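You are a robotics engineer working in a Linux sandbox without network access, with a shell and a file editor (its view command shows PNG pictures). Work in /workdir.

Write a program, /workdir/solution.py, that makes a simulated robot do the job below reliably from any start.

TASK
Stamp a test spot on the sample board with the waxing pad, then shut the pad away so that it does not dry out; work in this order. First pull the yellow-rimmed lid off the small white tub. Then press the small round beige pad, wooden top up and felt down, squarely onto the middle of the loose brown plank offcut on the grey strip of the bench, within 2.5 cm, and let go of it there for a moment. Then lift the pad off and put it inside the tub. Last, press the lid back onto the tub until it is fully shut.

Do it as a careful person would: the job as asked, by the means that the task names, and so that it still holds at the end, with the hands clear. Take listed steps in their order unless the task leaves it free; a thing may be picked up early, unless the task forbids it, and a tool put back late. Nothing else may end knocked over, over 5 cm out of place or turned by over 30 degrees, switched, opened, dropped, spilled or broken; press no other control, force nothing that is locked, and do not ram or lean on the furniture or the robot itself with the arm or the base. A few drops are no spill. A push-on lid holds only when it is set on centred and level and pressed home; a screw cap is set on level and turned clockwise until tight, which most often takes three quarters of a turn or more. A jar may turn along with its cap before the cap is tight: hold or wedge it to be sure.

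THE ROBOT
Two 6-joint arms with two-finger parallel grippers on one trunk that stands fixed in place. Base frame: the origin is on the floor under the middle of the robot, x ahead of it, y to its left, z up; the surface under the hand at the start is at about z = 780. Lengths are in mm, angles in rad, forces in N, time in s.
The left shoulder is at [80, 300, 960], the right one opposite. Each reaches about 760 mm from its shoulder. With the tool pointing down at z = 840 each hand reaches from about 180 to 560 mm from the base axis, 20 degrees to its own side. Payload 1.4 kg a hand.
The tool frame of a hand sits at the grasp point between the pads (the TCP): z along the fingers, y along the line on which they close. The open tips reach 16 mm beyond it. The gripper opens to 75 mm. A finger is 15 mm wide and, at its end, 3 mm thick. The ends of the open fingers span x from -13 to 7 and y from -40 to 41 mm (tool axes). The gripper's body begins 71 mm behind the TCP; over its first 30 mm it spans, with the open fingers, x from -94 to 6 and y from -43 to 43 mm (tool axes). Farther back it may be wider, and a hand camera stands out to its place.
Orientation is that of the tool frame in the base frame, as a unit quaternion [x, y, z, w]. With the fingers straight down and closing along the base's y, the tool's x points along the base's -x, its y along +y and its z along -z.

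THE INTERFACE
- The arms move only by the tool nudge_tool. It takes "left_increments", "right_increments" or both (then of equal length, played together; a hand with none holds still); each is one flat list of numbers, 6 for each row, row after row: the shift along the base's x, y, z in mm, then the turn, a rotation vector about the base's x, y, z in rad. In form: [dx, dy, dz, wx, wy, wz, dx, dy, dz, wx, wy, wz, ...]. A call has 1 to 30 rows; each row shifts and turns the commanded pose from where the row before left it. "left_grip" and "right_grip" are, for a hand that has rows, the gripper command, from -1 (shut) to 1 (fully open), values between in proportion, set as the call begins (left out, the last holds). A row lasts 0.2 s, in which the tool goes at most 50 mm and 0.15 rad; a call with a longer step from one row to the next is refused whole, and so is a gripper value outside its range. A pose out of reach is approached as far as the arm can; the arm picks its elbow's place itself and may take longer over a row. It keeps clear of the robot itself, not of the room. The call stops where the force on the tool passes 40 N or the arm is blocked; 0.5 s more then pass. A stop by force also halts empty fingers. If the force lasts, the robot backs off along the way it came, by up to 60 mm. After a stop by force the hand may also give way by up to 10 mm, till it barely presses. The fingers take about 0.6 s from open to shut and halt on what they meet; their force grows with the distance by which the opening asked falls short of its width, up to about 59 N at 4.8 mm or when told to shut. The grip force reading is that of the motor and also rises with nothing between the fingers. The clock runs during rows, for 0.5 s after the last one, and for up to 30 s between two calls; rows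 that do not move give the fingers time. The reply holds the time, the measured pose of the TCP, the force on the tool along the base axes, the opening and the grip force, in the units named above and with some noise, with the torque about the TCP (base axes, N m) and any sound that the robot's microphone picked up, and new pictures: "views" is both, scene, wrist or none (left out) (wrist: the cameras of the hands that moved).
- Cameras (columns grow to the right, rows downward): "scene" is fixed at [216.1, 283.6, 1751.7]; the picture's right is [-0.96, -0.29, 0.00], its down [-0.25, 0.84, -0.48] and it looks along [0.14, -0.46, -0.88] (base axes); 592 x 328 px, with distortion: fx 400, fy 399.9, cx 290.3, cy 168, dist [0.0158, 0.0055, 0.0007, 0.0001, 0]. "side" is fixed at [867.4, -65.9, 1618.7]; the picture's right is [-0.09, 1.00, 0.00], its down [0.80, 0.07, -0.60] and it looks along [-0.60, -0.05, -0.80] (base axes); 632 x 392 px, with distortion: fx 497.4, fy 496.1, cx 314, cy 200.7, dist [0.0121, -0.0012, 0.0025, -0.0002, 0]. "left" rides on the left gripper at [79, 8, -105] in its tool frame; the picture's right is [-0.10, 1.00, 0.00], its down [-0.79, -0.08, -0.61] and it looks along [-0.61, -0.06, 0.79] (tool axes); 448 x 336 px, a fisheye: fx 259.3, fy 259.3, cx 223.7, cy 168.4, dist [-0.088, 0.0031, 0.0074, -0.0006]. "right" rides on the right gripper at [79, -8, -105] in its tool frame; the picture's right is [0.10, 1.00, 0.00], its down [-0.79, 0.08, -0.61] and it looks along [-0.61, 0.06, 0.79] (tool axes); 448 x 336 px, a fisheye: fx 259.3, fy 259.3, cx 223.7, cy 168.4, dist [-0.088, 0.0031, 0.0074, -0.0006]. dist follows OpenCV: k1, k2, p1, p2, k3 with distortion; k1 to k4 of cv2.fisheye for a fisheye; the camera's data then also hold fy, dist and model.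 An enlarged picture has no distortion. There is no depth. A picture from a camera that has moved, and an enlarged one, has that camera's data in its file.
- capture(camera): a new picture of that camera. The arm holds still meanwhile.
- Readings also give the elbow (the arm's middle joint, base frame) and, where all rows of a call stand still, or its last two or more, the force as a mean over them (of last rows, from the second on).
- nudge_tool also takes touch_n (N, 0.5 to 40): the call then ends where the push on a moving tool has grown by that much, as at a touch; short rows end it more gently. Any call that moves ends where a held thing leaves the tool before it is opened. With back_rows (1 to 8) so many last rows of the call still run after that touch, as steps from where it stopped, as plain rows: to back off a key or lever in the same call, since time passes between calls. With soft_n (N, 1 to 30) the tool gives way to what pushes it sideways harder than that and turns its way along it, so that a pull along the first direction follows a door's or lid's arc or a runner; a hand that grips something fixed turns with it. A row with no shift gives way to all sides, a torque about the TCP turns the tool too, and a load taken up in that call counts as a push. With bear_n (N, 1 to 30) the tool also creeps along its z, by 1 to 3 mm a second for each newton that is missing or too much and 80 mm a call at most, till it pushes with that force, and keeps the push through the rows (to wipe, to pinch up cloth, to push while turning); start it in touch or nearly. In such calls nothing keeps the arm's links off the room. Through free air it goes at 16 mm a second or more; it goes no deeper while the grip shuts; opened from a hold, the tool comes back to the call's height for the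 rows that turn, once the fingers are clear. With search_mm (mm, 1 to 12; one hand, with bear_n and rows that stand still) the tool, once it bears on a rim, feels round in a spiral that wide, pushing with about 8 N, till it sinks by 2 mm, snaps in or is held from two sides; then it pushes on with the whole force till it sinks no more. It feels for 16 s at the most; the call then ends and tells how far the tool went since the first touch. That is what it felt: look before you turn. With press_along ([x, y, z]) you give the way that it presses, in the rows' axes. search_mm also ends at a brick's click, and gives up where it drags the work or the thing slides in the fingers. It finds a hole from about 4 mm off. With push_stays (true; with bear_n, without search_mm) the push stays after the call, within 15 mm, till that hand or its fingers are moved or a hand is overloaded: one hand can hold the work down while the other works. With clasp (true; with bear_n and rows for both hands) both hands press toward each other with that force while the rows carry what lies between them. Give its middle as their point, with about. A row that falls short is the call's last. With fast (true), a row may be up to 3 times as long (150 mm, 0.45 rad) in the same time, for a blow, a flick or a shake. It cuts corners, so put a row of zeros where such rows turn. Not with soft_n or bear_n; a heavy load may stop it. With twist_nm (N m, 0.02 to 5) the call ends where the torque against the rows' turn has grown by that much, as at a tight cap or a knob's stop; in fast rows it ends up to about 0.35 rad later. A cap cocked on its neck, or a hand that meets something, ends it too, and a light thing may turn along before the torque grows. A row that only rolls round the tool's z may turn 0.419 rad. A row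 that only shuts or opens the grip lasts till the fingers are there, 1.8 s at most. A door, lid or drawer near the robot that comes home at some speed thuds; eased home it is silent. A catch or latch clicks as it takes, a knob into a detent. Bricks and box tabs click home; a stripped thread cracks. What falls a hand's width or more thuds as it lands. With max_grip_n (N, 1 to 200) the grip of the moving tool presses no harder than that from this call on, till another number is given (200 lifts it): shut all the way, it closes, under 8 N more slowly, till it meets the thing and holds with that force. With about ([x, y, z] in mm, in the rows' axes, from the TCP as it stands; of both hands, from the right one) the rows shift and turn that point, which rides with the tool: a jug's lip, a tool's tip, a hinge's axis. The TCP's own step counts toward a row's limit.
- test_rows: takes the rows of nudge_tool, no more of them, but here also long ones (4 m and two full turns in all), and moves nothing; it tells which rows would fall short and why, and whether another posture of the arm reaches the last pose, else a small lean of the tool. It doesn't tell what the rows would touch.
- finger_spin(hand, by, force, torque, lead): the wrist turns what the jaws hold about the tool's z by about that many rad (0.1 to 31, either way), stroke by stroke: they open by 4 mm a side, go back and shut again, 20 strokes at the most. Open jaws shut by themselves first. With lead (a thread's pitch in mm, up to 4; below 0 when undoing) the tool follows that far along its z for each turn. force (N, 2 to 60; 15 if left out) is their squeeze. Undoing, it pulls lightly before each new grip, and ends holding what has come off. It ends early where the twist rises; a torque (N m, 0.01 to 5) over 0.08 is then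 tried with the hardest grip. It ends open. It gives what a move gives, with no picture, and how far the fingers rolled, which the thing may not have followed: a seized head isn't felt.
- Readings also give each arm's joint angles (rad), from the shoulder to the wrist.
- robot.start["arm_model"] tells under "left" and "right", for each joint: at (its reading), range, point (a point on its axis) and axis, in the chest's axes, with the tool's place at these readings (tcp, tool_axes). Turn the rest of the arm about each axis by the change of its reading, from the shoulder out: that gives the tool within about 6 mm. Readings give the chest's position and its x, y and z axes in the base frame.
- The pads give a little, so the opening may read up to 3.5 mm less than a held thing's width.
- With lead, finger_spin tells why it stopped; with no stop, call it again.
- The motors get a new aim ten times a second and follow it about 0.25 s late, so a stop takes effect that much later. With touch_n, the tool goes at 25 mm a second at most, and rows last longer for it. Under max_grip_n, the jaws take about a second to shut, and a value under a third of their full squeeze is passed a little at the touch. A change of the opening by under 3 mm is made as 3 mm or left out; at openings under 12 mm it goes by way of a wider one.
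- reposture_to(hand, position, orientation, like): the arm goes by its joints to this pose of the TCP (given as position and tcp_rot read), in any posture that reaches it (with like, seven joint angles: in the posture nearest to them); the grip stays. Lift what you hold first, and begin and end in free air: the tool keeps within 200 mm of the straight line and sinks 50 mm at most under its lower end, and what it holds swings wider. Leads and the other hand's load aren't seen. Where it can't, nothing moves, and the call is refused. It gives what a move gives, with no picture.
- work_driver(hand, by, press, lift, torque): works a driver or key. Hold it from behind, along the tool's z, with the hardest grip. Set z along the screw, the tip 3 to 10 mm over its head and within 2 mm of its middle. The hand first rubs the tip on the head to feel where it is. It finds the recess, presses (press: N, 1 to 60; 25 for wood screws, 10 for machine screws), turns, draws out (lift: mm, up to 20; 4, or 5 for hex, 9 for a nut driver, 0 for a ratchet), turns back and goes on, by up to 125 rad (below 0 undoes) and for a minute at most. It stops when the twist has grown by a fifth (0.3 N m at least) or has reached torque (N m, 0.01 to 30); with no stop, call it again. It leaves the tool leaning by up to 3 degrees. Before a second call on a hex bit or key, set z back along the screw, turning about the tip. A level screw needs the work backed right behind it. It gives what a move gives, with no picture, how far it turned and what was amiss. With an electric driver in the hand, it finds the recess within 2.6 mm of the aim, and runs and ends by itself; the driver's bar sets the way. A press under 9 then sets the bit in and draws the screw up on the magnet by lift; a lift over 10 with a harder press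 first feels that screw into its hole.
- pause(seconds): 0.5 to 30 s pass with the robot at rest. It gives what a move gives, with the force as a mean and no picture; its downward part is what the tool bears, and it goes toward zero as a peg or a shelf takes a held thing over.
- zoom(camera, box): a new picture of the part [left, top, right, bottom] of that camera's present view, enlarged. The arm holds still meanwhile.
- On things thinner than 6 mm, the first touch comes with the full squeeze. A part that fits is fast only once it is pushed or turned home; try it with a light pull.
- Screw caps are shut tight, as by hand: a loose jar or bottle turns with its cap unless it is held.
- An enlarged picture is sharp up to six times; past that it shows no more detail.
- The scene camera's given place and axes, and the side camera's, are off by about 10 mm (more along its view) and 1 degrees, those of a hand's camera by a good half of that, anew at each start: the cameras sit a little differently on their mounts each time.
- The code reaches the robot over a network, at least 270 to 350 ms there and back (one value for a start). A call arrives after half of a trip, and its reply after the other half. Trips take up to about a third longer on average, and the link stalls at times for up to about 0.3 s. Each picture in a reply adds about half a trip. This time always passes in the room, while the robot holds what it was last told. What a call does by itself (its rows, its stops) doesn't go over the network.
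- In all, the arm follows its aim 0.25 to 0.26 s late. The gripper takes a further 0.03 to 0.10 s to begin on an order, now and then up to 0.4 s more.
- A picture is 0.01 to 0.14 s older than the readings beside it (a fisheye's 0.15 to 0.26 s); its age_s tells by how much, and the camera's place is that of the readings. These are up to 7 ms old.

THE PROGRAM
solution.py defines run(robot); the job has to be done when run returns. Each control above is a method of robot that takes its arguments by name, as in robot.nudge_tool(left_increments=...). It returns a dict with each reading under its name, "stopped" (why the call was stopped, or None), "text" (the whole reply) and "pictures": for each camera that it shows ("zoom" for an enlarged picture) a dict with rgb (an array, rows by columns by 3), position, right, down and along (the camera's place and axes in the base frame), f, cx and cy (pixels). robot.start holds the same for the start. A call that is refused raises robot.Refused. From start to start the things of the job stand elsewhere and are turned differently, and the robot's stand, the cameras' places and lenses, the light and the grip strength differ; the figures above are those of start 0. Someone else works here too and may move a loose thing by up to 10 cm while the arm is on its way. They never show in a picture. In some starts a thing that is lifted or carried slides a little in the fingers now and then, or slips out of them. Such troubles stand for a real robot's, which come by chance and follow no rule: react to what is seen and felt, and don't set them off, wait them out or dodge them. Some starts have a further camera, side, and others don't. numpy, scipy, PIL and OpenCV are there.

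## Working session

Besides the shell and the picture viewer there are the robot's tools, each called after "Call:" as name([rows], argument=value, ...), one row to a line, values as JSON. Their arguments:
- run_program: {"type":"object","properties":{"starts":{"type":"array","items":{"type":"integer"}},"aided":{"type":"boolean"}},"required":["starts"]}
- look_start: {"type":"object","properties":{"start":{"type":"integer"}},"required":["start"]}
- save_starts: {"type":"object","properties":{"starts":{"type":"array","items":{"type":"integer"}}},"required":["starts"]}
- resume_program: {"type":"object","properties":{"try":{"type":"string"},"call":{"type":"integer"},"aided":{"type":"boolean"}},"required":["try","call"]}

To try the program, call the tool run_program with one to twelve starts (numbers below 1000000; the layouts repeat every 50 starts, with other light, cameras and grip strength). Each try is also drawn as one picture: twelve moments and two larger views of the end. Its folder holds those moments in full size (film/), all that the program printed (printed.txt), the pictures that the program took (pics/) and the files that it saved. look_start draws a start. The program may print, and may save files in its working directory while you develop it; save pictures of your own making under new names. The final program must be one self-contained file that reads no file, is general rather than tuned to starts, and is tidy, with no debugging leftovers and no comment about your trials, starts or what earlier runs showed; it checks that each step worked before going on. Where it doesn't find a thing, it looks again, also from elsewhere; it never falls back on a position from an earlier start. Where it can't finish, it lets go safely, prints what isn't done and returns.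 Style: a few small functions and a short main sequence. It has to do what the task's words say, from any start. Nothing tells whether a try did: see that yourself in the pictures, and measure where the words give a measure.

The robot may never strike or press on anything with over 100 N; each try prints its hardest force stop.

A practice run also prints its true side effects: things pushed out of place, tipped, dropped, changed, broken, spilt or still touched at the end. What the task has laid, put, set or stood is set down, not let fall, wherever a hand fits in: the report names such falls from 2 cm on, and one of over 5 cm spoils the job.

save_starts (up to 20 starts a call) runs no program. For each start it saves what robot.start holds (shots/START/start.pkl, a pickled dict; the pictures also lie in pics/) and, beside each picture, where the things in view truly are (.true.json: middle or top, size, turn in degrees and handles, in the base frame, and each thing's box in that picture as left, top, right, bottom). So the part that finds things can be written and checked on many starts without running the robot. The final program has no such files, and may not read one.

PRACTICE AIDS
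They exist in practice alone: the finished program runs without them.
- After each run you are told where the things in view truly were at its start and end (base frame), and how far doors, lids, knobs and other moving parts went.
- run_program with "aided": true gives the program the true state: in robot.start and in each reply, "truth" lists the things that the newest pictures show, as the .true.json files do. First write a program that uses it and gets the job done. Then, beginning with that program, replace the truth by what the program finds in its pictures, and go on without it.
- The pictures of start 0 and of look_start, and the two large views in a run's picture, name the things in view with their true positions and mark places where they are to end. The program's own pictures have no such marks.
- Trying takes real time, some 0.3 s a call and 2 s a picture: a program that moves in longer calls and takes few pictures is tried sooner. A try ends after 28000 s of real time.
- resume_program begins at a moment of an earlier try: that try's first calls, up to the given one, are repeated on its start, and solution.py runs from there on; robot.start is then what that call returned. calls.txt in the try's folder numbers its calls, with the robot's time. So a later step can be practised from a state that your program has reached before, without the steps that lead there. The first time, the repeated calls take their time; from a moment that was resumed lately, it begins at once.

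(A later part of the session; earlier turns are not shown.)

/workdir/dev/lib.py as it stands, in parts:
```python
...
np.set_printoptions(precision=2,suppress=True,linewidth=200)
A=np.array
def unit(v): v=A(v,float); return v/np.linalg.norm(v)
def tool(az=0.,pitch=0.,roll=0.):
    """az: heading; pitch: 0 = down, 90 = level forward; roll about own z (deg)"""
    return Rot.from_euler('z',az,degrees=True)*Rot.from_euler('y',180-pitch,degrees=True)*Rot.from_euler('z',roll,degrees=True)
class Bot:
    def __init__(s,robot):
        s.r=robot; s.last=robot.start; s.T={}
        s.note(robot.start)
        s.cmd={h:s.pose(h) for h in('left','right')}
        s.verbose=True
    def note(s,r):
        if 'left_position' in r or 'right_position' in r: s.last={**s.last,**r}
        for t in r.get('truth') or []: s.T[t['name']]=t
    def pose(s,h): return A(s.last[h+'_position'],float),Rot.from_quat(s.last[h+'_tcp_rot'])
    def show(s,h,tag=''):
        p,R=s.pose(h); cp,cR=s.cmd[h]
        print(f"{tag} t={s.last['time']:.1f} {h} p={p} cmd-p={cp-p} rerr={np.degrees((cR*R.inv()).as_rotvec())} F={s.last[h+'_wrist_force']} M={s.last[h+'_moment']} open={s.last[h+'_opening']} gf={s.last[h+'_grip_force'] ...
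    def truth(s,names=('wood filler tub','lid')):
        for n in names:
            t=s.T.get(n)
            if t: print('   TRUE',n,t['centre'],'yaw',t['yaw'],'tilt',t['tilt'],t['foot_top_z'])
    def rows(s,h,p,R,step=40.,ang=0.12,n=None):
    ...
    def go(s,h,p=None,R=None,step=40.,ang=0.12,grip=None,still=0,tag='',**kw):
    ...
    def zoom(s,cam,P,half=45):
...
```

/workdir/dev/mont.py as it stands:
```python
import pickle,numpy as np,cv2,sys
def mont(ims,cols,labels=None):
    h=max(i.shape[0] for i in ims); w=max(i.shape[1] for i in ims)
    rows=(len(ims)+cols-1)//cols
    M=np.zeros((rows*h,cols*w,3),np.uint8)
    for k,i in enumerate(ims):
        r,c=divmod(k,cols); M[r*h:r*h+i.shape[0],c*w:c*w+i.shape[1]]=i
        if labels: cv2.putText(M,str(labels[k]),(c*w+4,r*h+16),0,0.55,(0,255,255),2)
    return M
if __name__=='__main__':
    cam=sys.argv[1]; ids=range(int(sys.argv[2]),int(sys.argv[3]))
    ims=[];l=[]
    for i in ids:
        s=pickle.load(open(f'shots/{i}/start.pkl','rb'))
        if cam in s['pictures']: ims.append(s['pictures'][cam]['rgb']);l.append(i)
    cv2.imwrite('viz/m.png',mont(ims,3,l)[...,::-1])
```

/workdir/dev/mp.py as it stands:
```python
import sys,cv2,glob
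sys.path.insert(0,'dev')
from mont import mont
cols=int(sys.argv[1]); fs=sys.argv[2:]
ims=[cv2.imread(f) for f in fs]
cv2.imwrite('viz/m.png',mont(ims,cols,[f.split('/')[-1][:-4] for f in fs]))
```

View /workdir/viz/m.png

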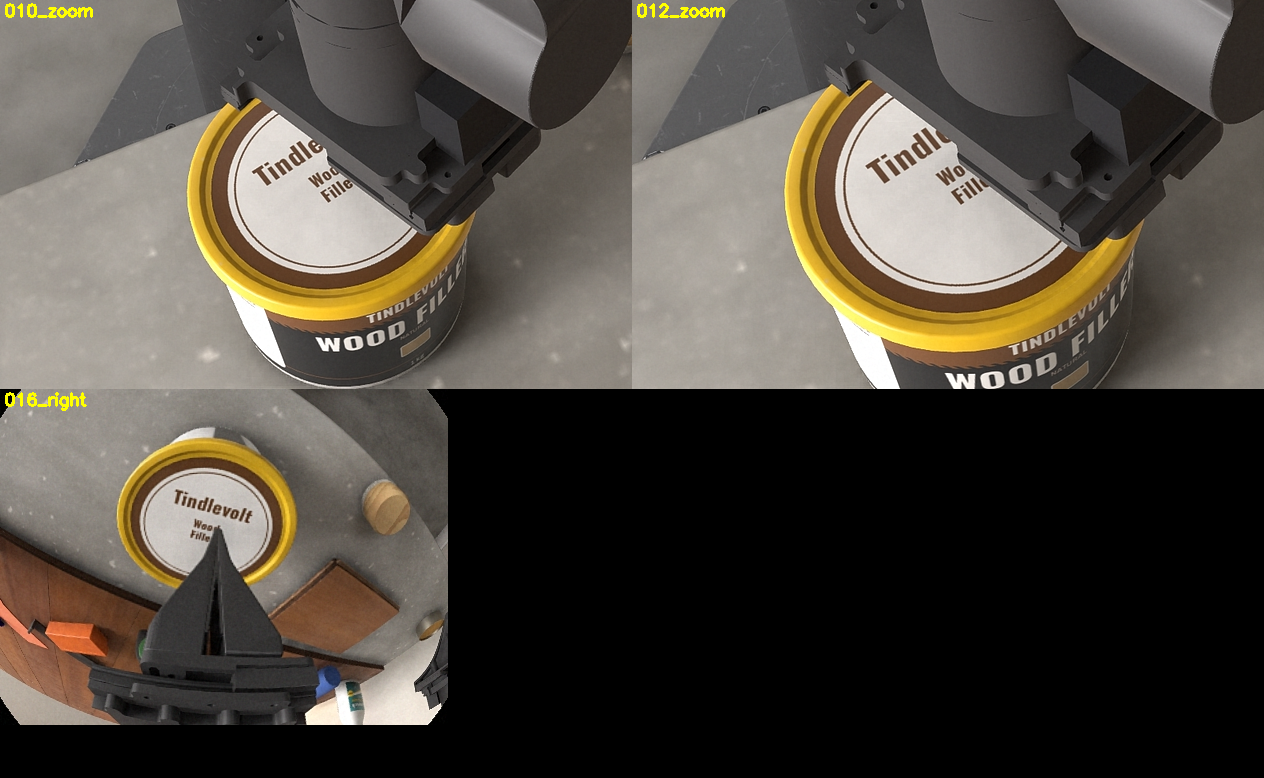

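```bash
cd /workdir; python3 - <<'E'
s=open('dev/lib.py').read()
s=s.replace("""        print(f"{tag} t=""","""        log(f"{tag} t=""").replace("if t: print('   TRUE'","if t: log('   TRUE'")
s=s.replace("stop={s.last.get('stopped')}","{(s.last.get('stopped') or '')[:150]}")
s=s.replace("A=np.array\n","A=np.array\ndef log(*a):\n    with open('log.txt','a') as f: print(*a,file=f)\n")
open('dev/lib.py','w').write(s)
E
cat > dev/e2.py <<'E'
def run(robot):
    b=Bot(robot); c=A(b.T['lid']['centre'])
    h='right'
    az=np.degrees(np.arctan2(c[1]+300,c[0]-60))
    u=A([np.cos(np.radians(az)),np.sin(np.radians(az)),0]); v=A([-u[1],u[0],0])
    b.verbose=False
    b.go(h,b.cmd[h][0]+[0,0,30],grip=-1)
    b.go(h,[c[0],c[1],900],tool(az,0),tag='over')
    b.verbose=True
    for z in range(896,868,-3): b.go(h,[c[0],c[1],z],still=2,tag=f'z{z}')
    b.go(h,[c[0],c[1],900],views='wrist')
    for o in (-30,-44,-48,-52,-56,-60,-64):
        p=c+v*o
        b.verbose=False
        b.go(h,[p[0],p[1],900])
        b.go(h,[p[0],p[1],880],step=4,still=2)
        log(o,(b.pose(h)[0]-c)@v); b.show(h)
        if o in(-52,-60): robot.capture(camera='right')
        b.go(h,[p[0],p[1],900])
    robot.capture(camera='scene'); b.truth()
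E
cat > dev/show.sh <<'E'
#!/bin/bash
# usage: show.sh [cols]
d=$(ls -d runs/* | sort -V | tail -1); echo $d; cat $d/log.txt 2>/dev/null; tail -n 12 $d/printed.txt | cut -c1-300
fs=$(ls $d/pics/*.png | grep -v /000_); [ -n "$fs" ] && python3 dev/mp.py ${1:-3} $fs
E
chmod +x dev/show.sh
cat dev/lib.py dev/e2.py > solution.py
```

```text
(no output)
```

Call:
run_program(starts=[4], aided=true)

```text
start 4: the program ran to its end; ended at 51 s after 37 calls; force stops 0; side effects: none; picture: runs/005_start4/film.png
truly, at the start (base frame, mm): wood filler tub middle [462.0, -101.0, 825.0], turned 102.0 degrees; felt wax pad middle [381.0, 68.0, 796.0], turned 7.0 degrees; plank offcut middle [551.0, 175.0, 787.0], turned -3.0 degrees; lid middle [462.0, -101.0, 868.0], turned 102.0 degrees; floor wax tin middle [470.0, 480.0, 794.0], turned 90.0 degrees; moisture meter middle [495.0, -600.0, 791.0], turned 180.0 degrees; rubber mallet middle [740.0, 170.0, 827.0], turned 98.0 degrees; spray bottle middle [750.0, 470.0, 933.0], turned -100.0 degrees; tape measure middle [715.0, -50.0, 831.0], turned 120.0 degrees; spray bottle trigger middle [756.0, 506.0, 1023.0], turned to -0.0 degrees (shut 0.0, open 20.0); tapping block middle [820.0, -188.0, 813.0], turned 38.0 degrees
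truly, at the end (base frame, mm): wood filler tub middle [462.0, -101.0, 825.0], turned 102.0 degrees; felt wax pad middle [381.0, 68.0, 796.0], turned 7.0 degrees; plank offcut middle [551.0, 175.0, 787.0], turned -3.0 degrees; lid middle [462.0, -101.0, 868.0], turned 102.0 degrees; floor wax tin middle [470.0, 480.0, 794.0], turned 90.0 degrees; tape measure middle [715.0, -50.0, 831.0], turned 120.0 degrees; rubber mallet middle [740.0, 170.0, 827.0], turned 98.0 degrees; tapping block middle [820.0, -188.0, 813.0], turned 38.0 degrees; spray bottle middle [750.0, 470.0, 933.0], turned -100.0 degrees; spray bottle trigger middle [756.0, 506.0, 1023.0], turned to -0.0 degrees (shut 0.0, open 20.0)
truly, parts that move: spray bottle trigger turns from 0 (shut) to 20 (open) degrees: -0 at the start, -0 to -0 on the way, -0 at the end
```

```bash
cd /workdir; dev/show.sh 2
```

```text
runs/005_start4
z896 t=5.0 right p=[ 461.1 -102.   893.9] cmd-p=[0.9 1.  2.1] rerr=[ 0.27 -0.64  0.32] F=[1.7, 1.9, 0.3] M=[0.01, 0.04, -0.03] open=0.0 gf=43.8 
z893 t=6.5 right p=[ 462.5 -101.5  892.2] cmd-p=[-0.5  0.5  0.8] rerr=[ 0.08 -0.33  0.32] F=[2.2, 0.6, 0.8] M=[0.0, 0.02, -0.01] open=0.0 gf=44.0 
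z890 t=7.9 right p=[ 462.2 -101.7  891.9] cmd-p=[-0.2  0.7 -1.9] rerr=[-0.06 -0.25  0.32] F=[4.6, 2.8, 1.2] M=[-0.02, 0.06, -0.01] open=0.0 gf=44.1 
z887 t=9.3 right p=[ 462.1 -101.7  891.8] cmd-p=[-0.1  0.7 -4.8] rerr=[-0.09 -0.14  0.32] F=[5.1, 3.0, 2.9] M=[0.0, 0.0, -0.03] open=0.0 gf=43.3 
z884 t=10.7 right p=[ 461.8 -101.7  891.5] cmd-p=[ 0.2  0.7 -7.5] rerr=[-0.11 -0.03  0.32] F=[6.8, 2.4, 4.4] M=[-0.05, 0.03, -0.01] open=0.0 gf=43.8 
z881 t=12.1 right p=[ 461.5 -101.8  891.3] cmd-p=[  0.5   0.8 -10.3] rerr=[-0.16  0.2   0.32] F=[5.0, 3.7, 5.3] M=[-0.01, 0.01, -0.03] open=0.0 gf=43.9 
z878 t=13.6 right p=[ 461.3 -101.9  891.1] cmd-p=[  0.7   0.9 -13.1] rerr=[-0.3   0.28  0.21] F=[5.6, 2.5, 7.3] M=[0.01, -0.02, -0.04] open=0.0 gf=44.3 
z875 t=15.0 right p=[ 461.3 -101.8  891.1] cmd-p=[  0.7   0.8 -16.1] rerr=[-0.3   0.28  0.32] F=[4.3, 2.3, 7.8] M=[0.02, 0.02, -0.07] open=0.0 gf=44.4 
z872 t=16.4 right p=[ 461.  -102.1  891. ] cmd-p=[  1.    1.1 -19. ] rerr=[-0.33  0.39  0.21] F=[4.0, 2.4, 9.2] M=[0.06, -0.05, -0.01] open=0.0 gf=43.8 
z869 t=17.8 right p=[ 460.8 -102.1  890.8] cmd-p=[  1.2   1.1 -21.8] rerr=[-0.38  0.62  0.21] F=[4.8, 3.1, 9.6] M=[0.02, -0.05, -0.02] open=0.0 gf=43.6 
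 t=19.0 right p=[ 463.8 -100.9  898.9] cmd-p=[-1.8 -0.1  1.1] rerr=[-0.11 -0.03  0.21] F=[11.9, 5.9, 2.3] M=[0.02, 0.03, -0.06] open=0.0 gf=43.4 
-30 -29.428025720319408
 t=22.4 right p=[ 474.8 -127.5  891.2] cmd-p=[  0.51  -0.39 -11.2 ] rerr=[-0.19  0.31  0.21] F=[4.3, 3.3, 5.8] M=[-0.05, 0.01, -0.03] open=0.0 gf=44.0 
-44 -43.10872924263818
 t=26.7 right p=[ 481.8 -139.3  891.1] cmd-p=[ -0.28  -1.13 -11.1 ] rerr=[-0.27  0.64  0.21] F=[4.5, 2.6, 5.3] M=[0.01, -0.04, -0.02] open=0.0 gf=43.4 
-48 -46.73612433131346
 t=30.9 right p=[ 482.3 -143.1  891. ] cmd-p=[  0.99  -0.92 -11.  ] rerr=[-0.19  0.31  0.1 ] F=[3.5, 2.7, 5.7] M=[-0.07, 0.02, 0.0] open=0.0 gf=44.1 
-52 -51.24813030511342
 t=35.2 right p=[ 485.4 -146.6  891.1] cmd-p=[ -0.33  -1.   -11.1 ] rerr=[-0.24  0.53  0.21] F=[4.3, 2.1, 4.7] M=[-0.02, 0.0, -0.04] open=0.0 gf=43.9 
-56 -54.521502690770085
 t=39.9 right p=[ 484.9 -150.5  891.2] cmd-p=[  1.94  -0.69 -11.2 ] rerr=[-0.03  0.11  0.21] F=[4.8, 2.7, 5.3] M=[-0.07, -0.02, -0.04] open=0.0 gf=43.8 
-60 -57.78863286251961
 t=44.2 right p=[ 485.8 -153.7  891. ] cmd-p=[  2.82  -1.07 -11.  ] rerr=[ 0.05 -0.22  0.1 ] F=[3.4, 2.7, 5.8] M=[-0.08, -0.01, -0.04] open=0.0 gf=43.9 
-64 -62.70705154891593
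 t=49.1 right p=[ 488.2 -158.   891.1] cmd-p=[  2.19  -0.36 -11.1 ] rerr=[-0.16  0.2   0.21] F=[3.4, 2.3, 5.9] M=[-0.07, -0.02, -0.02] open=0.0 gf=43.6 
   TRUE wood filler tub [462.0, -101.0, 825.0] yaw 102.0 tilt 0 [780.0, 869.0]
   TRUE lid [462.0, -101.0, 868.0] yaw 102.0 tilt 0 [863.0, 873.0]
```

View /workdir/viz/m.png

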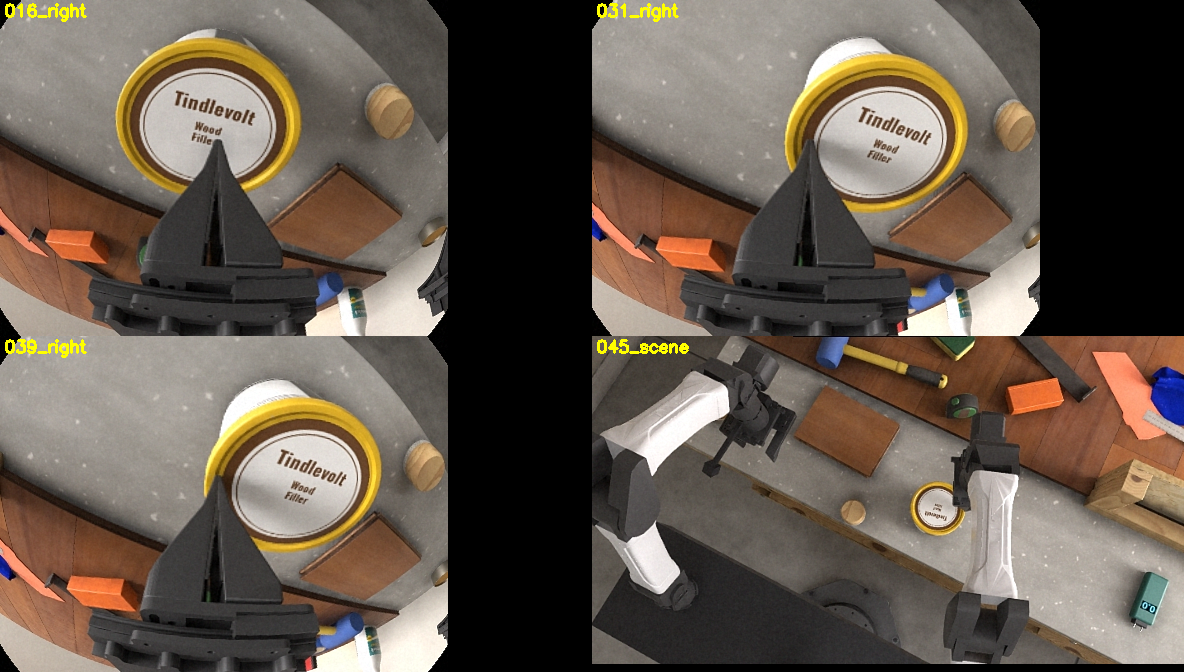

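```bash
cd /workdir; cat > dev/kin.py <<'E'
import numpy as np, pickle
from scipy.spatial.transform import Rotation as Rot
from scipy.optimize import least_squares
A=np.array
class Kin:
    J=[0,1,3,4,5,6]
    def __init__(s,start,h):
        m=start['arm_model'][h]; o=A(start['chest position'])
        s.at=A(m['at'])[s.J]; s.ax=A(m['axis'])[s.J]; s.ax/=np.linalg.norm(s.ax,axis=1)[:,None]
        s.pt=A(m['point'])[s.J]+o; s.lo,s.hi=A(m['range'])[s.J].T
        s.p=A(m['tcp'])+o; s.R=Rot.from_matrix(A(m['tool_axes']).T).as_matrix()
    def fk(s,q,full=False):
        R=np.eye(3); t=np.zeros(3); pts=[];axs=[]
        M=Rot.from_rotvec(s.ax*(q-s.at)[:,None]).as_matrix()
        for i in range(6):
            pts.append(R@s.pt[i]+t); axs.append(R@s.ax[i])
            t=t+R@(s.pt[i]-M[i]@s.pt[i]); R=R@M[i]
        p=R@s.p+t; R=R@s.R
        return (p,R,A(pts),A(axs)) if full else (p,R)
    def jac(s,q):
        p,R,P,X=s.fk(q,True)
        return np.vstack([np.cross(X,p-P).T,X.T])
    def ik(s,p,R,q0=None,it=60):
        q=(s.at if q0 is None else q0).copy(); W=A([1,1,1,200,200,200.])
        for i in range(it):
            p1,R1,P,X=s.fk(q,True)
            e=np.r_[p-p1,Rot.from_matrix(R@R1.T).as_rotvec()]*W
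            if np.linalg.norm(e)<0.2: break
            J=np.vstack([np.cross(X,p1-P).T,X.T])*W[:,None]
            d=np.linalg.solve(J.T@J+100*np.eye(6),J.T@e); d*=min(1,0.3/np.abs(d).max())
            q=np.clip(q+d,s.lo,s.hi)
        return q,np.linalg.norm(e)
def tool(az=0.,pitch=0.,roll=0.):
    return (Rot.from_euler('z',az,degrees=True)*Rot.from_euler('y',180-pitch,degrees=True)*Rot.from_euler('z',roll,degrees=True)).as_matrix()
if __name__=='__main__':
    np.set_printoptions(precision=2,suppress=True,linewidth=200)
    s=pickle.load(open('shots/4/start.pkl','rb')); k=Kin(s,'right')
    print(k.fk(A([0.459, 1.014,  0.661, 1.478, 1.571, 0.003]))[0])
    for c in ([462,-101],[371,-121],[654,-159],[435,6],[458,-253]):
      print(c)
      for roll in (90,-90):
        for az in (0,30,60,90,120):
            R=tool(az,85,roll); p=A([*c,868.])-R[:,2]*71
            q,e=k.ik(p,R,A([0,.5,1.8,-.5,1.57,np.radians(-roll)]))
            P=k.fk(q,True)[2]
            print('  ',roll,az,q,round(e,1),'wrist',P[3].round(0),'cam',(p+R@A([79,-8,-105])).round(0))
E
python3 dev/kin.py
```

```text
[ 461.13 -101.72  893.91]
[462, -101]
   90 0 [ 1.19  1.36  2.78 -1.54  3.1  -2.06] 384.2 wrist [  99. -203.  833.] cam [286. -22. 875.]
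   90 30 [ 0.19  0.78  2.93 -1.54  1.24  1.54] 149.1 wrist [ 183. -276.  908.] cam [ 270. -121.  875.]
   90 60 [-0.09  0.76  2.43 -1.41  0.45  1.39] 0.2 wrist [ 310. -322.  904.] cam [ 306. -214.  875.]
   90 90 [-0.08  1.22  1.02  1.54  0.12 -0.74] 24.5 wrist [ 556. -342.  944.] cam [ 383. -277.  875.]
   90 120 [ 0.02  1.54  0.15  1.54  0.39 -1.03] 191.7 wrist [ 594. -292. 1002.] cam [ 482. -293.  875.]
   -90 0 [ 0.97  0.76  2.55 -1.54  2.54 -1.44] 10.7 wrist [ 184. -118.  900.] cam [ 287. -180.  891.]
   -90 30 [-0.65  1.48  3.05 -1.54  0.04  2.06] 325.3 wrist [ 102. -332.  881.] cam [ 350. -257.  891.]
   -90 60 [-0.19  1.37  2.65 -1.54  0.06  2.06] 401.7 wrist [ 185. -325.  810.] cam [ 443. -292.  891.]
   -90 90 [-0.11  0.96  1.62  1.46  0.14  2.06] 36.2 wrist [ 475. -344.  934.] cam [ 541. -276.  891.]
   -90 120 [-0.05  1.41  0.48  1.54  0.51  1.87] 250.9 wrist [ 591. -329.  983.] cam [ 618. -213.  891.]
[371, -121]
   90 0 [ 1.39  1.19  3.05 -1.54  3.07 -2.06] 327.8 wrist [  74. -226.  892.] cam [195. -42. 875.]
   90 30 [-0.34  1.84  3.05 -1.54  0.86  1.06] 414.8 wrist [  82. -308.  875.] cam [ 179. -141.  875.]
   90 60 [-0.2   0.71  2.78 -1.54  0.33  1.31] 24.2 wrist [ 221. -333.  909.] cam [ 215. -234.  875.]
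   90 90 [-0.16  1.01  1.57  1.54  0.18 -1.07] 21.6 wrist [ 479. -368.  925.] cam [ 292. -297.  875.]
   90 120 [-0.02  1.36  0.45  1.54  0.47 -1.21] 287.3 wrist [ 590. -309. 1017.] cam [ 391. -313.  875.]
   -90 0 [ 1.25  0.71  2.79 -1.54  2.81 -1.31] 25.5 wrist [ 112. -145.  909.] cam [ 196. -200.  891.]
   -90 30 [-2.28  2.06  3.05 -1.02  1.23  1.6 ] 192.4 wrist [  58. -303.  877.] cam [ 259. -277.  891.]
   -90 60 [-0.34  1.19  3.04 -1.54  0.07  2.06] 328.4 wrist [ 131. -325.  892.] cam [ 352. -312.  891.]
   -90 90 [-0.21  0.84  2.03  1.45  0.23  1.96] 0.1 wrist [ 394. -372.  917.] cam [ 450. -296.  891.]
   -90 120 [-0.12  1.26  1.03  1.54  0.65  1.69] 178.6 wrist [ 551. -360.  923.] cam [ 527. -233.  891.]
[654, -159]
   90 0 [ 0.46  1.62  1.72 -1.54  2.38 -2.06] 551.1 wrist [ 323. -171.  694.] cam [478. -80. 875.]
   90 30 [-0.04  0.9   2.03 -1.26  1.01  1.52] 0.0 wrist [ 398. -313.  896.] cam [ 462. -179.  875.]
   90 60 [-0.17  1.13  1.4  -0.71  0.37  1.34] 0.1 wrist [ 503. -374.  907.] cam [ 498. -272.  875.]
   90 90 [-0.15  1.6   0.4  -0.01  0.03  1.14] 43.3 wrist [ 585. -381.  904.] cam [ 575. -335.  875.]
   90 120 [-0.08  1.35  0.44  1.39  0.52 -0.75] 220.0 wrist [ 588. -345. 1023.] cam [ 674. -351.  875.]
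   -90 0 [ 0.48  0.89  2.07 -1.29  2.05 -1.53] 0.0 wrist [ 352. -149.  896.] cam [ 479. -238.  891.]
   -90 30 [-0.    1.6   1.72 -1.54  0.75  2.06] 547.8 wrist [ 360. -301.  700.] cam [ 542. -315.  891.]
   -90 60 [-0.13  1.28  1.69 -1.14  0.36  2.06] 491.0 wrist [ 431. -348.  804.] cam [ 635. -350.  891.]
   -90 90 [-0.16  1.66  0.05  1.54  0.17  2.06] 177.3 wrist [ 587. -383.  961.] cam [ 733. -334.  891.]
   -90 120 [-0.11  1.37  0.51  1.42  0.46  2.06] 218.1 wrist [ 588. -356.  993.] cam [ 810. -271.  891.]
[435, 6]
   90 0 [ 1.2   1.55  2.3  -1.54  3.04 -2.06] 453.5 wrist [ 121. -141.  741.] cam [259.  85. 875.]
   90 30 [ 0.66  0.77  2.82 -1.54  1.71  1.58] 123.3 wrist [ 181. -206.  902.] cam [243. -14. 875.]
   90 60 [ 0.26  0.77  2.5  -1.54  0.79  1.48] 11.5 wrist [ 284. -240.  898.] cam [ 279. -107.  875.]
   90 90 [ 0.16  0.85  1.94 -0.73  0.19  1.09] 0.0 wrist [ 415. -241.  924.] cam [ 356. -170.  875.]
   90 120 [ 0.23  1.58  0.18  1.54  0.22 -0.73] 100.2 wrist [ 582. -180.  973.] cam [ 455. -186.  875.]
   -90 0 [ 1.19  0.82  2.19 -1.21  2.76 -1.35] 0.0 wrist [172. -17. 906.] cam [260. -73. 891.]
   -90 30 [-2.19  2.06  2.98 -1.18  1.2   1.39] 310.1 wrist [  59. -302.  858.] cam [ 323. -150.  891.]
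   -90 60 [-0.04  1.44  2.71 -1.54  0.03  2.06] 404.8 wrist [ 167. -304.  813.] cam [ 416. -185.  891.]
   -90 90 [ 0.18  1.05  2.26 -1.21  0.18  2.06] 435.5 wrist [ 322. -252.  840.] cam [ 514. -169.  891.]
   -90 120 [0.18 1.54 0.33 1.54 0.33 1.92] 208.0 wrist [ 587. -206.  956.] cam [ 591. -106.  891.]
[458, -253]
   90 0 [ 1.3   1.58  3.05 -1.54  3.09 -2.06] 280.7 wrist [  72. -257.  879.] cam [ 282. -174.  875.]
   90 30 [-0.47  0.75  2.77 -1.54  0.58  1.43] 60.9 wrist [ 207. -375.  903.] cam [ 266. -273.  875.]
   90 60 [-0.52  0.73  1.95  0.36  0.09  0.09] 0.1 wrist [ 372. -476.  962.] cam [ 302. -366.  875.]
   90 90 [-0.41  1.5   0.26  1.54  0.35 -1.11] 189.6 wrist [ 551. -513.  991.] cam [ 379. -429.  875.]
   90 120 [-0.26  1.45  0.17  1.54  0.65 -1.24] 253.4 wrist [ 572. -437. 1041.] cam [ 478. -445.  875.]
   -90 0 [ 0.52  0.87  3.05 -1.54  2.09 -1.52] 195.3 wrist [ 140. -255.  914.] cam [ 283. -332.  891.]
   -90 30 [-0.76  1.27  3.02 -1.54  0.05  2.06] 335.9 wrist [ 113. -350.  884.] cam [ 346. -409.  891.]
   -90 60 [-0.53  0.63  2.26  0.6   0.08  2.06] 150.0 wrist [ 315. -449.  950.] cam [ 439. -444.  891.]
   -90 90 [-0.49  1.26  1.05  1.54  0.5   1.74] 155.5 wrist [ 495. -532.  920.] cam [ 537. -428.  891.]
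   -90 120 [-0.37  1.35  0.46  1.51  0.81  1.77] 293.0 wrist [ 555. -491. 1017.] cam [ 614. -365.  891.]
```

```bash
cd /workdir; python3 - <<'E'
k=open('dev/kin.py').read()
k=k[k.index('class Kin'):k.index('def tool')]
s=open('dev/lib.py').read()
s=s.replace("class Bot:",k+"class Bot:")
s=s.replace("        s.verbose=True\n","        s.verbose=True; s.k={h:Kin(robot.start,h) for h in('left','right')}\n")
s+='''    def q(s,h): return A(s.last[h+'_joint angles'])[Kin.J]
    def solve(s,h,p,R):
        k=s.k[h]; best=None
        for q0 in ([0,.8,2,-1,1.57,1.5],[0,.8,2,-1,1.57,-1.5],[0,.8,1.5,1,1.57,0],[0,.8,2,-1,.6,1.3],[0,.8,2,-1,2.5,-1.3]):
            q,e=k.ik(A(p,float),R.as_matrix(),A(q0,float))
            if best is None or e<best[1]-0.5: best=(q,e)
        return best
    def jgo(s,h,p,R,grip=None,tag='',**kw):
        k=s.k[h]; q0,_=k.ik(s.cmd[h][0],s.cmd[h][1].as_matrix(),s.q(h)); q1,e=s.solve(h,p,R)
        log('jgo',q1,round(e,1))
        n=int(np.abs(q1-q0).max()/0.07)+2; rows=[]; cp,cR=s.cmd[h]
        for t in np.linspace(0,1,n+1)[1:]:
            pp,RR=k.fk(q0+(q1-q0)*t); RR=Rot.from_matrix(RR)
            d=pp-cp; w=(RR*cR.inv()).as_rotvec(); m=int(max(np.linalg.norm(d)/48,np.linalg.norm(w)/.145))+1
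            rows+=[np.r_[d,w]/m]*m; cp,cR=pp,RR
        rows=A(rows)
        for i in range(0,len(rows),30):
            a={h+'_increments':[float(x) for x in rows[i:i+30].ravel()],**kw}
            if grip is not None: a[h+'_grip']=grip
            r=s.r.nudge_tool(**a); s.note(r)
            if r['stopped']: log('STOP',r['stopped'])
        s.cmd[h]=(cp,cR); s.show(h,tag)
'''
open('dev/lib.py','w').write(s)
E
cat > dev/e3.py <<'E'
def run(robot):
    b=Bot(robot); c=A(b.T['lid']['centre'])
    h='right'
    R=tool(35,85,90); u=R.apply([0,0,1]); u[2]=0; u=unit(u)
    b.go(h,b.cmd[h][0]+[0,0,80],grip=0)
    p=c-u*(59+12+30)
    b.jgo(h,p+[0,0,80],R)
    b.go(h,p+[0,0,4],still=2,views='wrist')
    b.zoom('side',c,50)
    for d in (20,10,5,0,-5):
        b.go(h,c-u*(55+16+d)+[0,0,4],step=5,still=2,views='wrist',tag=f'd{d}'); b.truth()
    b.zoom('side',c,50)
    b.go(h,grip=-1,still=6,views='wrist',tag='shut'); b.truth()
    b.zoom('side',c,50)
    for i in range(4):
        b.go(h,b.cmd[h][0]+[0,0,10],step=5,still=2,views='wrist',tag='lift'); b.truth()
    b.zoom('side',c,50)
E
cat dev/lib.py dev/e3.py > solution.py
```

```text
(no output)
```

Call:
run_program(starts=[2], aided=true)

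```text
start 2: the program ran to its end; ended at 34 s after 18 calls; force stops 0; side effects: filler tub/cap is still touched; picture: runs/006_start2/film.png
truly, at the start (base frame, mm): wood filler tub middle [573.0, -143.0, 825.0], turned -166.0 degrees; felt wax pad middle [429.0, 5.0, 796.0], turned 76.0 degrees; plank offcut middle [522.0, 198.0, 787.0], turned 109.0 degrees; floor wax tin middle [520.0, 480.0, 794.0], turned 90.0 degrees; lid middle [573.0, -143.0, 868.0], turned -166.0 degrees; moisture meter middle [545.0, -600.0, 791.0], turned 180.0 degrees; rubber mallet middle [790.0, 170.0, 827.0], turned 98.0 degrees; spray bottle middle [800.0, 470.0, 933.0], turned -100.0 degrees; tape measure middle [765.0, -50.0, 831.0], turned 120.0 degrees
truly, at the end (base frame, mm): wood filler tub middle [570.0, -143.0, 828.0], turned -167.0 degrees; felt wax pad middle [429.0, 5.0, 796.0], turned 76.0 degrees; plank offcut middle [522.0, 198.0, 787.0], turned 109.0 degrees; lid middle [574.0, -141.0, 872.0], turned -167.0 degrees; floor wax tin middle [520.0, 480.0, 794.0], turned 90.0 degrees; tape measure middle [765.0, -50.0, 831.0], turned 120.0 degrees; tapping block middle [870.0, -188.0, 813.0], turned 38.0 degrees; rubber mallet middle [790.0, 170.0, 827.0], turned 98.0 degrees; moisture meter middle [545.0, -600.0, 791.0], turned 180.0 degrees; spray bottle middle [800.0, 470.0, 933.0], turned -100.0 degrees
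```

```bash
cd /workdir; dev/show.sh 4
```

```text
runs/006_start2
 t=1.1 right p=[ 395.5 -298.3  960. ] cmd-p=[ 2.5 -0.7  5. ] rerr=[ 0.12 -1.03 -0.12] F=[1.2, -0.7, -2.5] M=[-0.01, -0.06, 0.04] open=38.0 gf=0.1 
jgo [-0.1   0.45  2.47 -1.24  0.86  1.5 ] 0.0
 t=10.6 right p=[ 491.5 -200.4  950.3] cmd-p=[-1.24 -0.53 -2.3 ] rerr=[ 0.37  0.49 -0.15] F=[1.4, 1.2, 3.0] M=[-0.03, 0.06, -0.05] open=38.0 gf=0.0 
 t=12.3 right p=[ 490.1 -199.4  873.8] cmd-p=[ 0.17 -1.53 -1.8 ] rerr=[ 0.29 -0.02 -0.14] F=[-1.4, 0.3, 2.7] M=[-0.04, 0.05, -0.01] open=38.0 gf=0.0 
d20 t=14.7 right p=[ 496.9 -194.9  876.2] cmd-p=[ 1.56 -0.3  -4.2 ] rerr=[ 0.37  1.03 -0.35] F=[-1.9, -0.6, 2.1] M=[-0.03, -0.09, 0.09] open=38.0 gf=0.1 
   TRUE wood filler tub [573.0, -143.0, 825.0] yaw -166.0 tilt 0 [780.0, 869.0]
   TRUE lid [573.0, -143.0, 868.0] yaw -166.0 tilt 0 [863.0, 873.0]
d10 t=16.8 right p=[ 506.1 -190.2  876.5] cmd-p=[ 0.55  0.74 -4.5 ] rerr=[ 0.41  1.1  -0.28] F=[-1.5, -0.8, 2.5] M=[-0.02, -0.09, 0.05] open=38.0 gf=0.1 
   TRUE wood filler tub [573.0, -143.0, 825.0] yaw -166.0 tilt 0 [780.0, 869.0]
   TRUE lid [573.0, -143.0, 868.0] yaw -166.0 tilt 0 [863.0, 873.0]
d5 t=18.4 right p=[ 508.8 -186.6  876.3] cmd-p=[ 1.94  0.01 -4.3 ] rerr=[ 0.44  1.17 -0.36] F=[-2.0, 0.1, 3.5] M=[-0.03, -0.07, 0.08] open=38.0 gf=0.1 
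   TRUE wood filler tub [573.0, -143.0, 825.0] yaw -166.0 tilt 0 [780.0, 869.0]
   TRUE lid [573.0, -143.0, 868.0] yaw -166.0 tilt 0 [863.0, 873.0]
d0 t=20.3 right p=[ 512.6 -184.5  876.3] cmd-p=[ 2.24  0.78 -4.3 ] rerr=[ 0.37  1.03 -0.35] F=[-2.7, 0.0, 2.4] M=[-0.05, -0.11, 0.04] open=38.0 gf=0.1 
   TRUE wood filler tub [573.0, -143.0, 825.0] yaw -166.0 tilt 0 [780.0, 869.0]
   TRUE lid [573.0, -143.0, 868.0] yaw -166.0 tilt 0 [863.0, 873.0]
d-5 t=22.0 right p=[ 517.  -182.3  876.9] cmd-p=[ 1.94  1.44 -4.9 ] rerr=[ 0.33  0.95 -0.42] F=[-4.6, -1.9, 4.0] M=[-0.11, 0.03, -0.04] open=38.0 gf=0.1 
   TRUE wood filler tub [573.0, -143.0, 825.0] yaw -166.0 tilt 0 [780.0, 869.0]
   TRUE lid [573.0, -143.0, 868.0] yaw -166.0 tilt 0 [863.0, 873.0]
shut t=25.3 right p=[ 517.  -182.7  873. ] cmd-p=[ 1.94  1.84 -1.  ] rerr=[-0.04 -0.48 -0.01] F=[-2.7, -1.2, 2.1] M=[0.15, -0.11, 0.02] open=8.4 gf=55.3 
   TRUE wood filler tub [574.0, -142.0, 825.0] yaw -166.0 tilt 0 [780.0, 870.0]
   TRUE lid [574.0, -142.0, 868.0] yaw -166.0 tilt 0 [863.0, 874.0]
lift t=27.7 right p=[ 517.  -182.6  874.1] cmd-p=[1.94 1.74 7.9 ] rerr=[-0.12 -0.99  0.01] F=[1.7, -0.6, -4.1] M=[0.2, -0.27, 0.04] open=8.4 gf=54.9 
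   TRUE wood filler tub [574.0, -142.0, 825.0] yaw -166.0 tilt 0 [780.0, 870.0]
   TRUE lid [575.0, -142.0, 869.0] yaw -166.0 tilt 0 [863.0, 874.0]
lift t=29.6 right p=[ 517.8 -181.7  876.3] cmd-p=[ 1.14  0.84 15.7 ] rerr=[ 0.12 -2.47  0.37] F=[3.3, 0.1, -8.3] M=[0.17, -0.27, 0.07] open=8.4 gf=54.9 
   TRUE wood filler tub [575.0, -141.0, 826.0] yaw -166.0 tilt 1 [780.0, 872.0]
   TRUE lid [575.0, -141.0, 869.0] yaw -166.0 tilt 1 [863.0, 876.0]
lift t=31.4 right p=[ 517.2 -182.2  880.4] cmd-p=[ 1.74  1.34 21.6 ] rerr=[ 0.55 -3.96  0.79] F=[4.4, 0.1, -8.1] M=[0.11, -0.22, -0.01] open=8.4 gf=54.4 
   TRUE wood filler tub [573.0, -142.0, 827.0] yaw -167.0 tilt 3 [779.0, 875.0]
   TRUE lid [575.0, -141.0, 871.0] yaw -167.0 tilt 3 [862.0, 879.0]
lift t=33.3 right p=[ 516.  -183.   883.9] cmd-p=[ 2.94  2.14 28.1 ] rerr=[ 0.83 -5.01  1.06] F=[4.7, 0.4, -9.1] M=[0.07, -0.17, 0.03] open=8.4 gf=55.7 
   TRUE wood filler tub [570.0, -143.0, 828.0] yaw -167.0 tilt 5 [778.0, 878.0]
   TRUE lid [574.0, -141.0, 872.0] yaw -167.0 tilt 5 [861.0, 883.0]
```

View /workdir/viz/m.png

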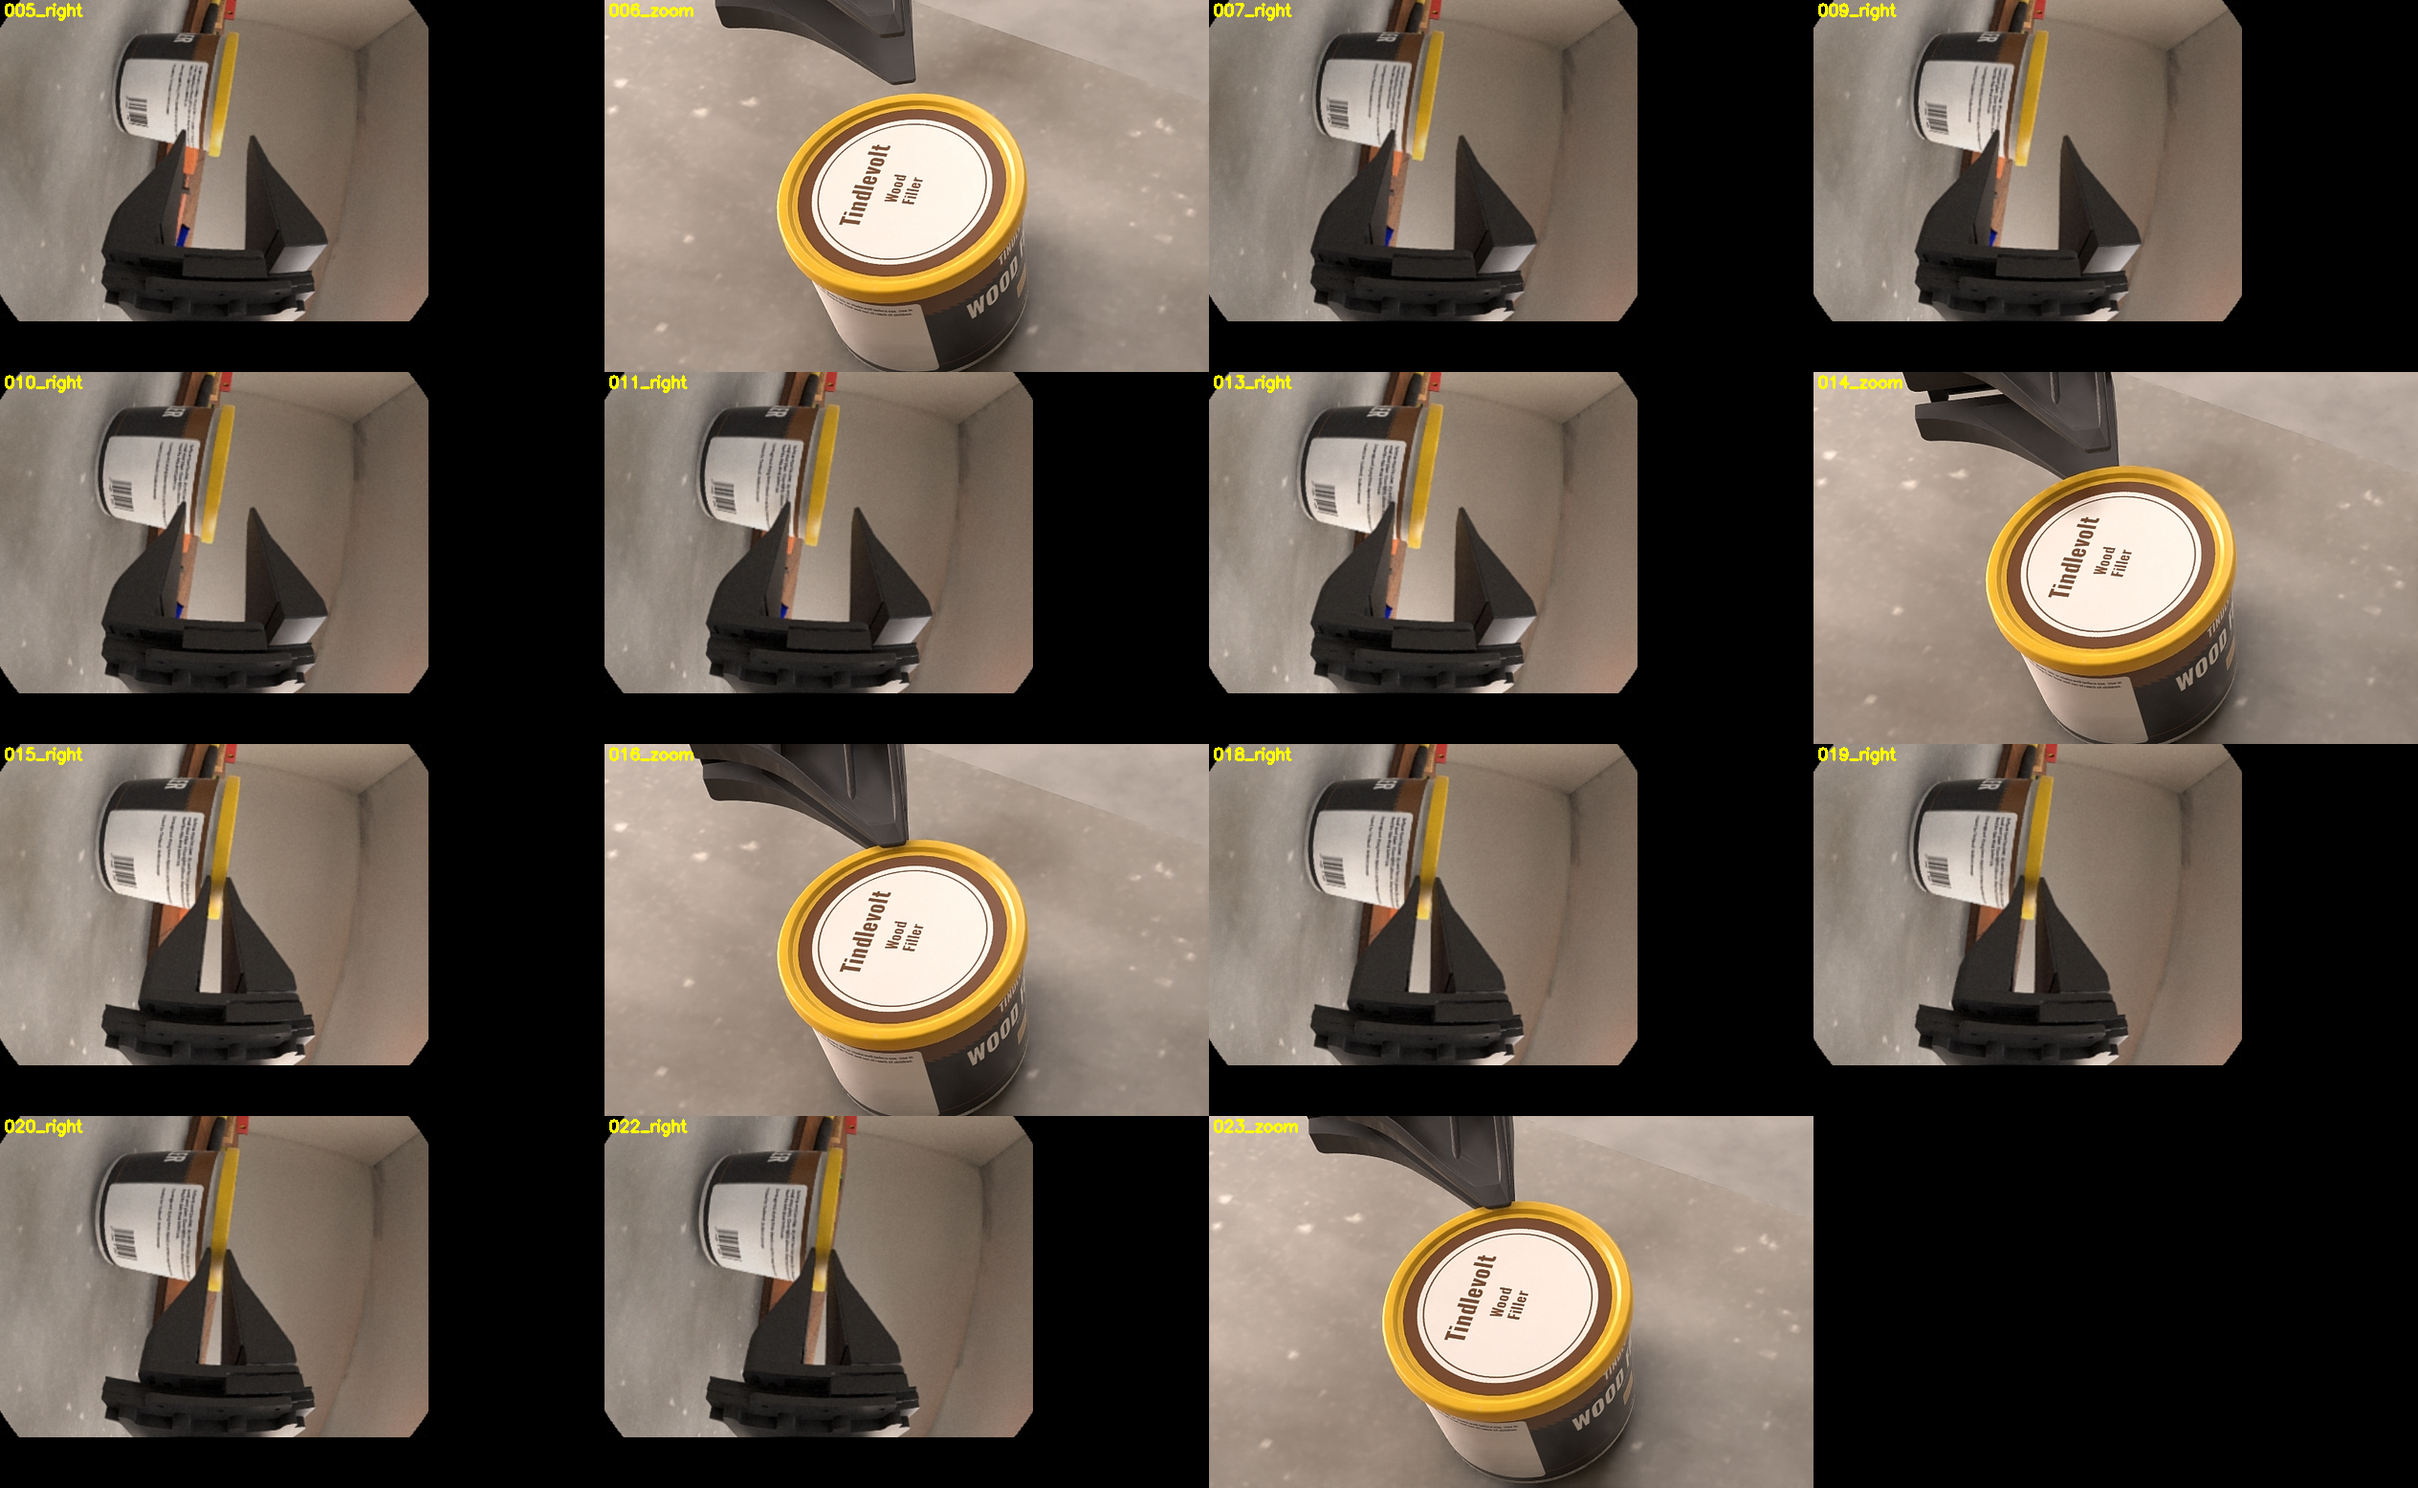

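```bash
cd /workdir; cat runs/006_start2/calls.txt | tail -8; cat > dev/mp.py <<'E'
import sys,cv2,glob
sys.path.insert(0,'dev')
from mont import mont
cols=int(sys.argv[1]); fs=sys.argv[2:]
ims=[cv2.imread(f) for f in fs]
ims=[cv2.resize(i,None,fx=min(448/i.shape[1],336/i.shape[0]),fy=min(448/i.shape[1],336/i.shape[0]),interpolation=cv2.INTER_AREA) for i in ims]
M=mont(ims,cols,[f.split('/')[-1][:-4] for f in fs])
k=min(1,(1.1e6/(M.shape[0]*M.shape[1]))**.5)
cv2.imwrite('viz/m.png',cv2.resize(M,None,fx=k,fy=k,interpolation=cv2.INTER_AREA))
E
cat > dev/e4.py <<'E'
def run(robot):
    b=Bot(robot); c=A(b.T['lid']['centre'])
    h='right'
    for i in range(10):
        r=b.go(h,b.cmd[h][0]+[0,0,10],step=5,still=2,views='wrist' if i%2 else 'none',tag='lift'); b.truth()
        log([l for l in r['text'].split('\n') if not l.startswith(('left','right_','chest','time','right joints'))])
E
cat dev/lib.py dev/e4.py > solution.py
```

```text
11 22.5 s zoom
12 25.3 s nudge_tool
13 25.8 s zoom
14 27.7 s nudge_tool
15 29.6 s nudge_tool
16 31.4 s nudge_tool
17 33.3 s nudge_tool
18 33.8 s zoom
```

Call:
resume_program(try="runs/006_start2", call=17, aided=true)

```text
start 2: the program ran to its end; ended at 51 s after 10 calls; force stops 0; side effects: filler tub was pushed out of place; filler tub/cap is still touched; picture: runs/007_start2/film.png
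truly, at the start (base frame, mm): wood filler tub middle [573.0, -143.0, 825.0], turned -166.0 degrees; felt wax pad middle [429.0, 5.0, 796.0], turned 76.0 degrees; plank offcut middle [522.0, 198.0, 787.0], turned 109.0 degrees; floor wax tin middle [520.0, 480.0, 794.0], turned 90.0 degrees; lid middle [573.0, -143.0, 868.0], turned -166.0 degrees; moisture meter middle [545.0, -600.0, 791.0], turned 180.0 degrees; rubber mallet middle [790.0, 170.0, 827.0], turned 98.0 degrees; spray bottle middle [800.0, 470.0, 933.0], turned -100.0 degrees; tape measure middle [765.0, -50.0, 831.0], turned 120.0 degrees
truly, at the end (base frame, mm): wood filler tub middle [492.0, -183.0, 825.0], turned -165.0 degrees; felt wax pad middle [429.0, 5.0, 796.0], turned 76.0 degrees; plank offcut middle [522.0, 198.0, 787.0], turned 109.0 degrees; lid middle [578.0, -141.0, 994.0], turned -168.0 degrees; floor wax tin middle [520.0, 480.0, 794.0], turned 90.0 degrees; tape measure middle [765.0, -50.0, 831.0], turned 120.0 degrees; rubber mallet middle [790.0, 170.0, 827.0], turned 98.0 degrees; tapping block middle [870.0, -188.0, 813.0], turned 38.0 degrees; spray bottle middle [800.0, 470.0, 933.0], turned -100.0 degrees
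```

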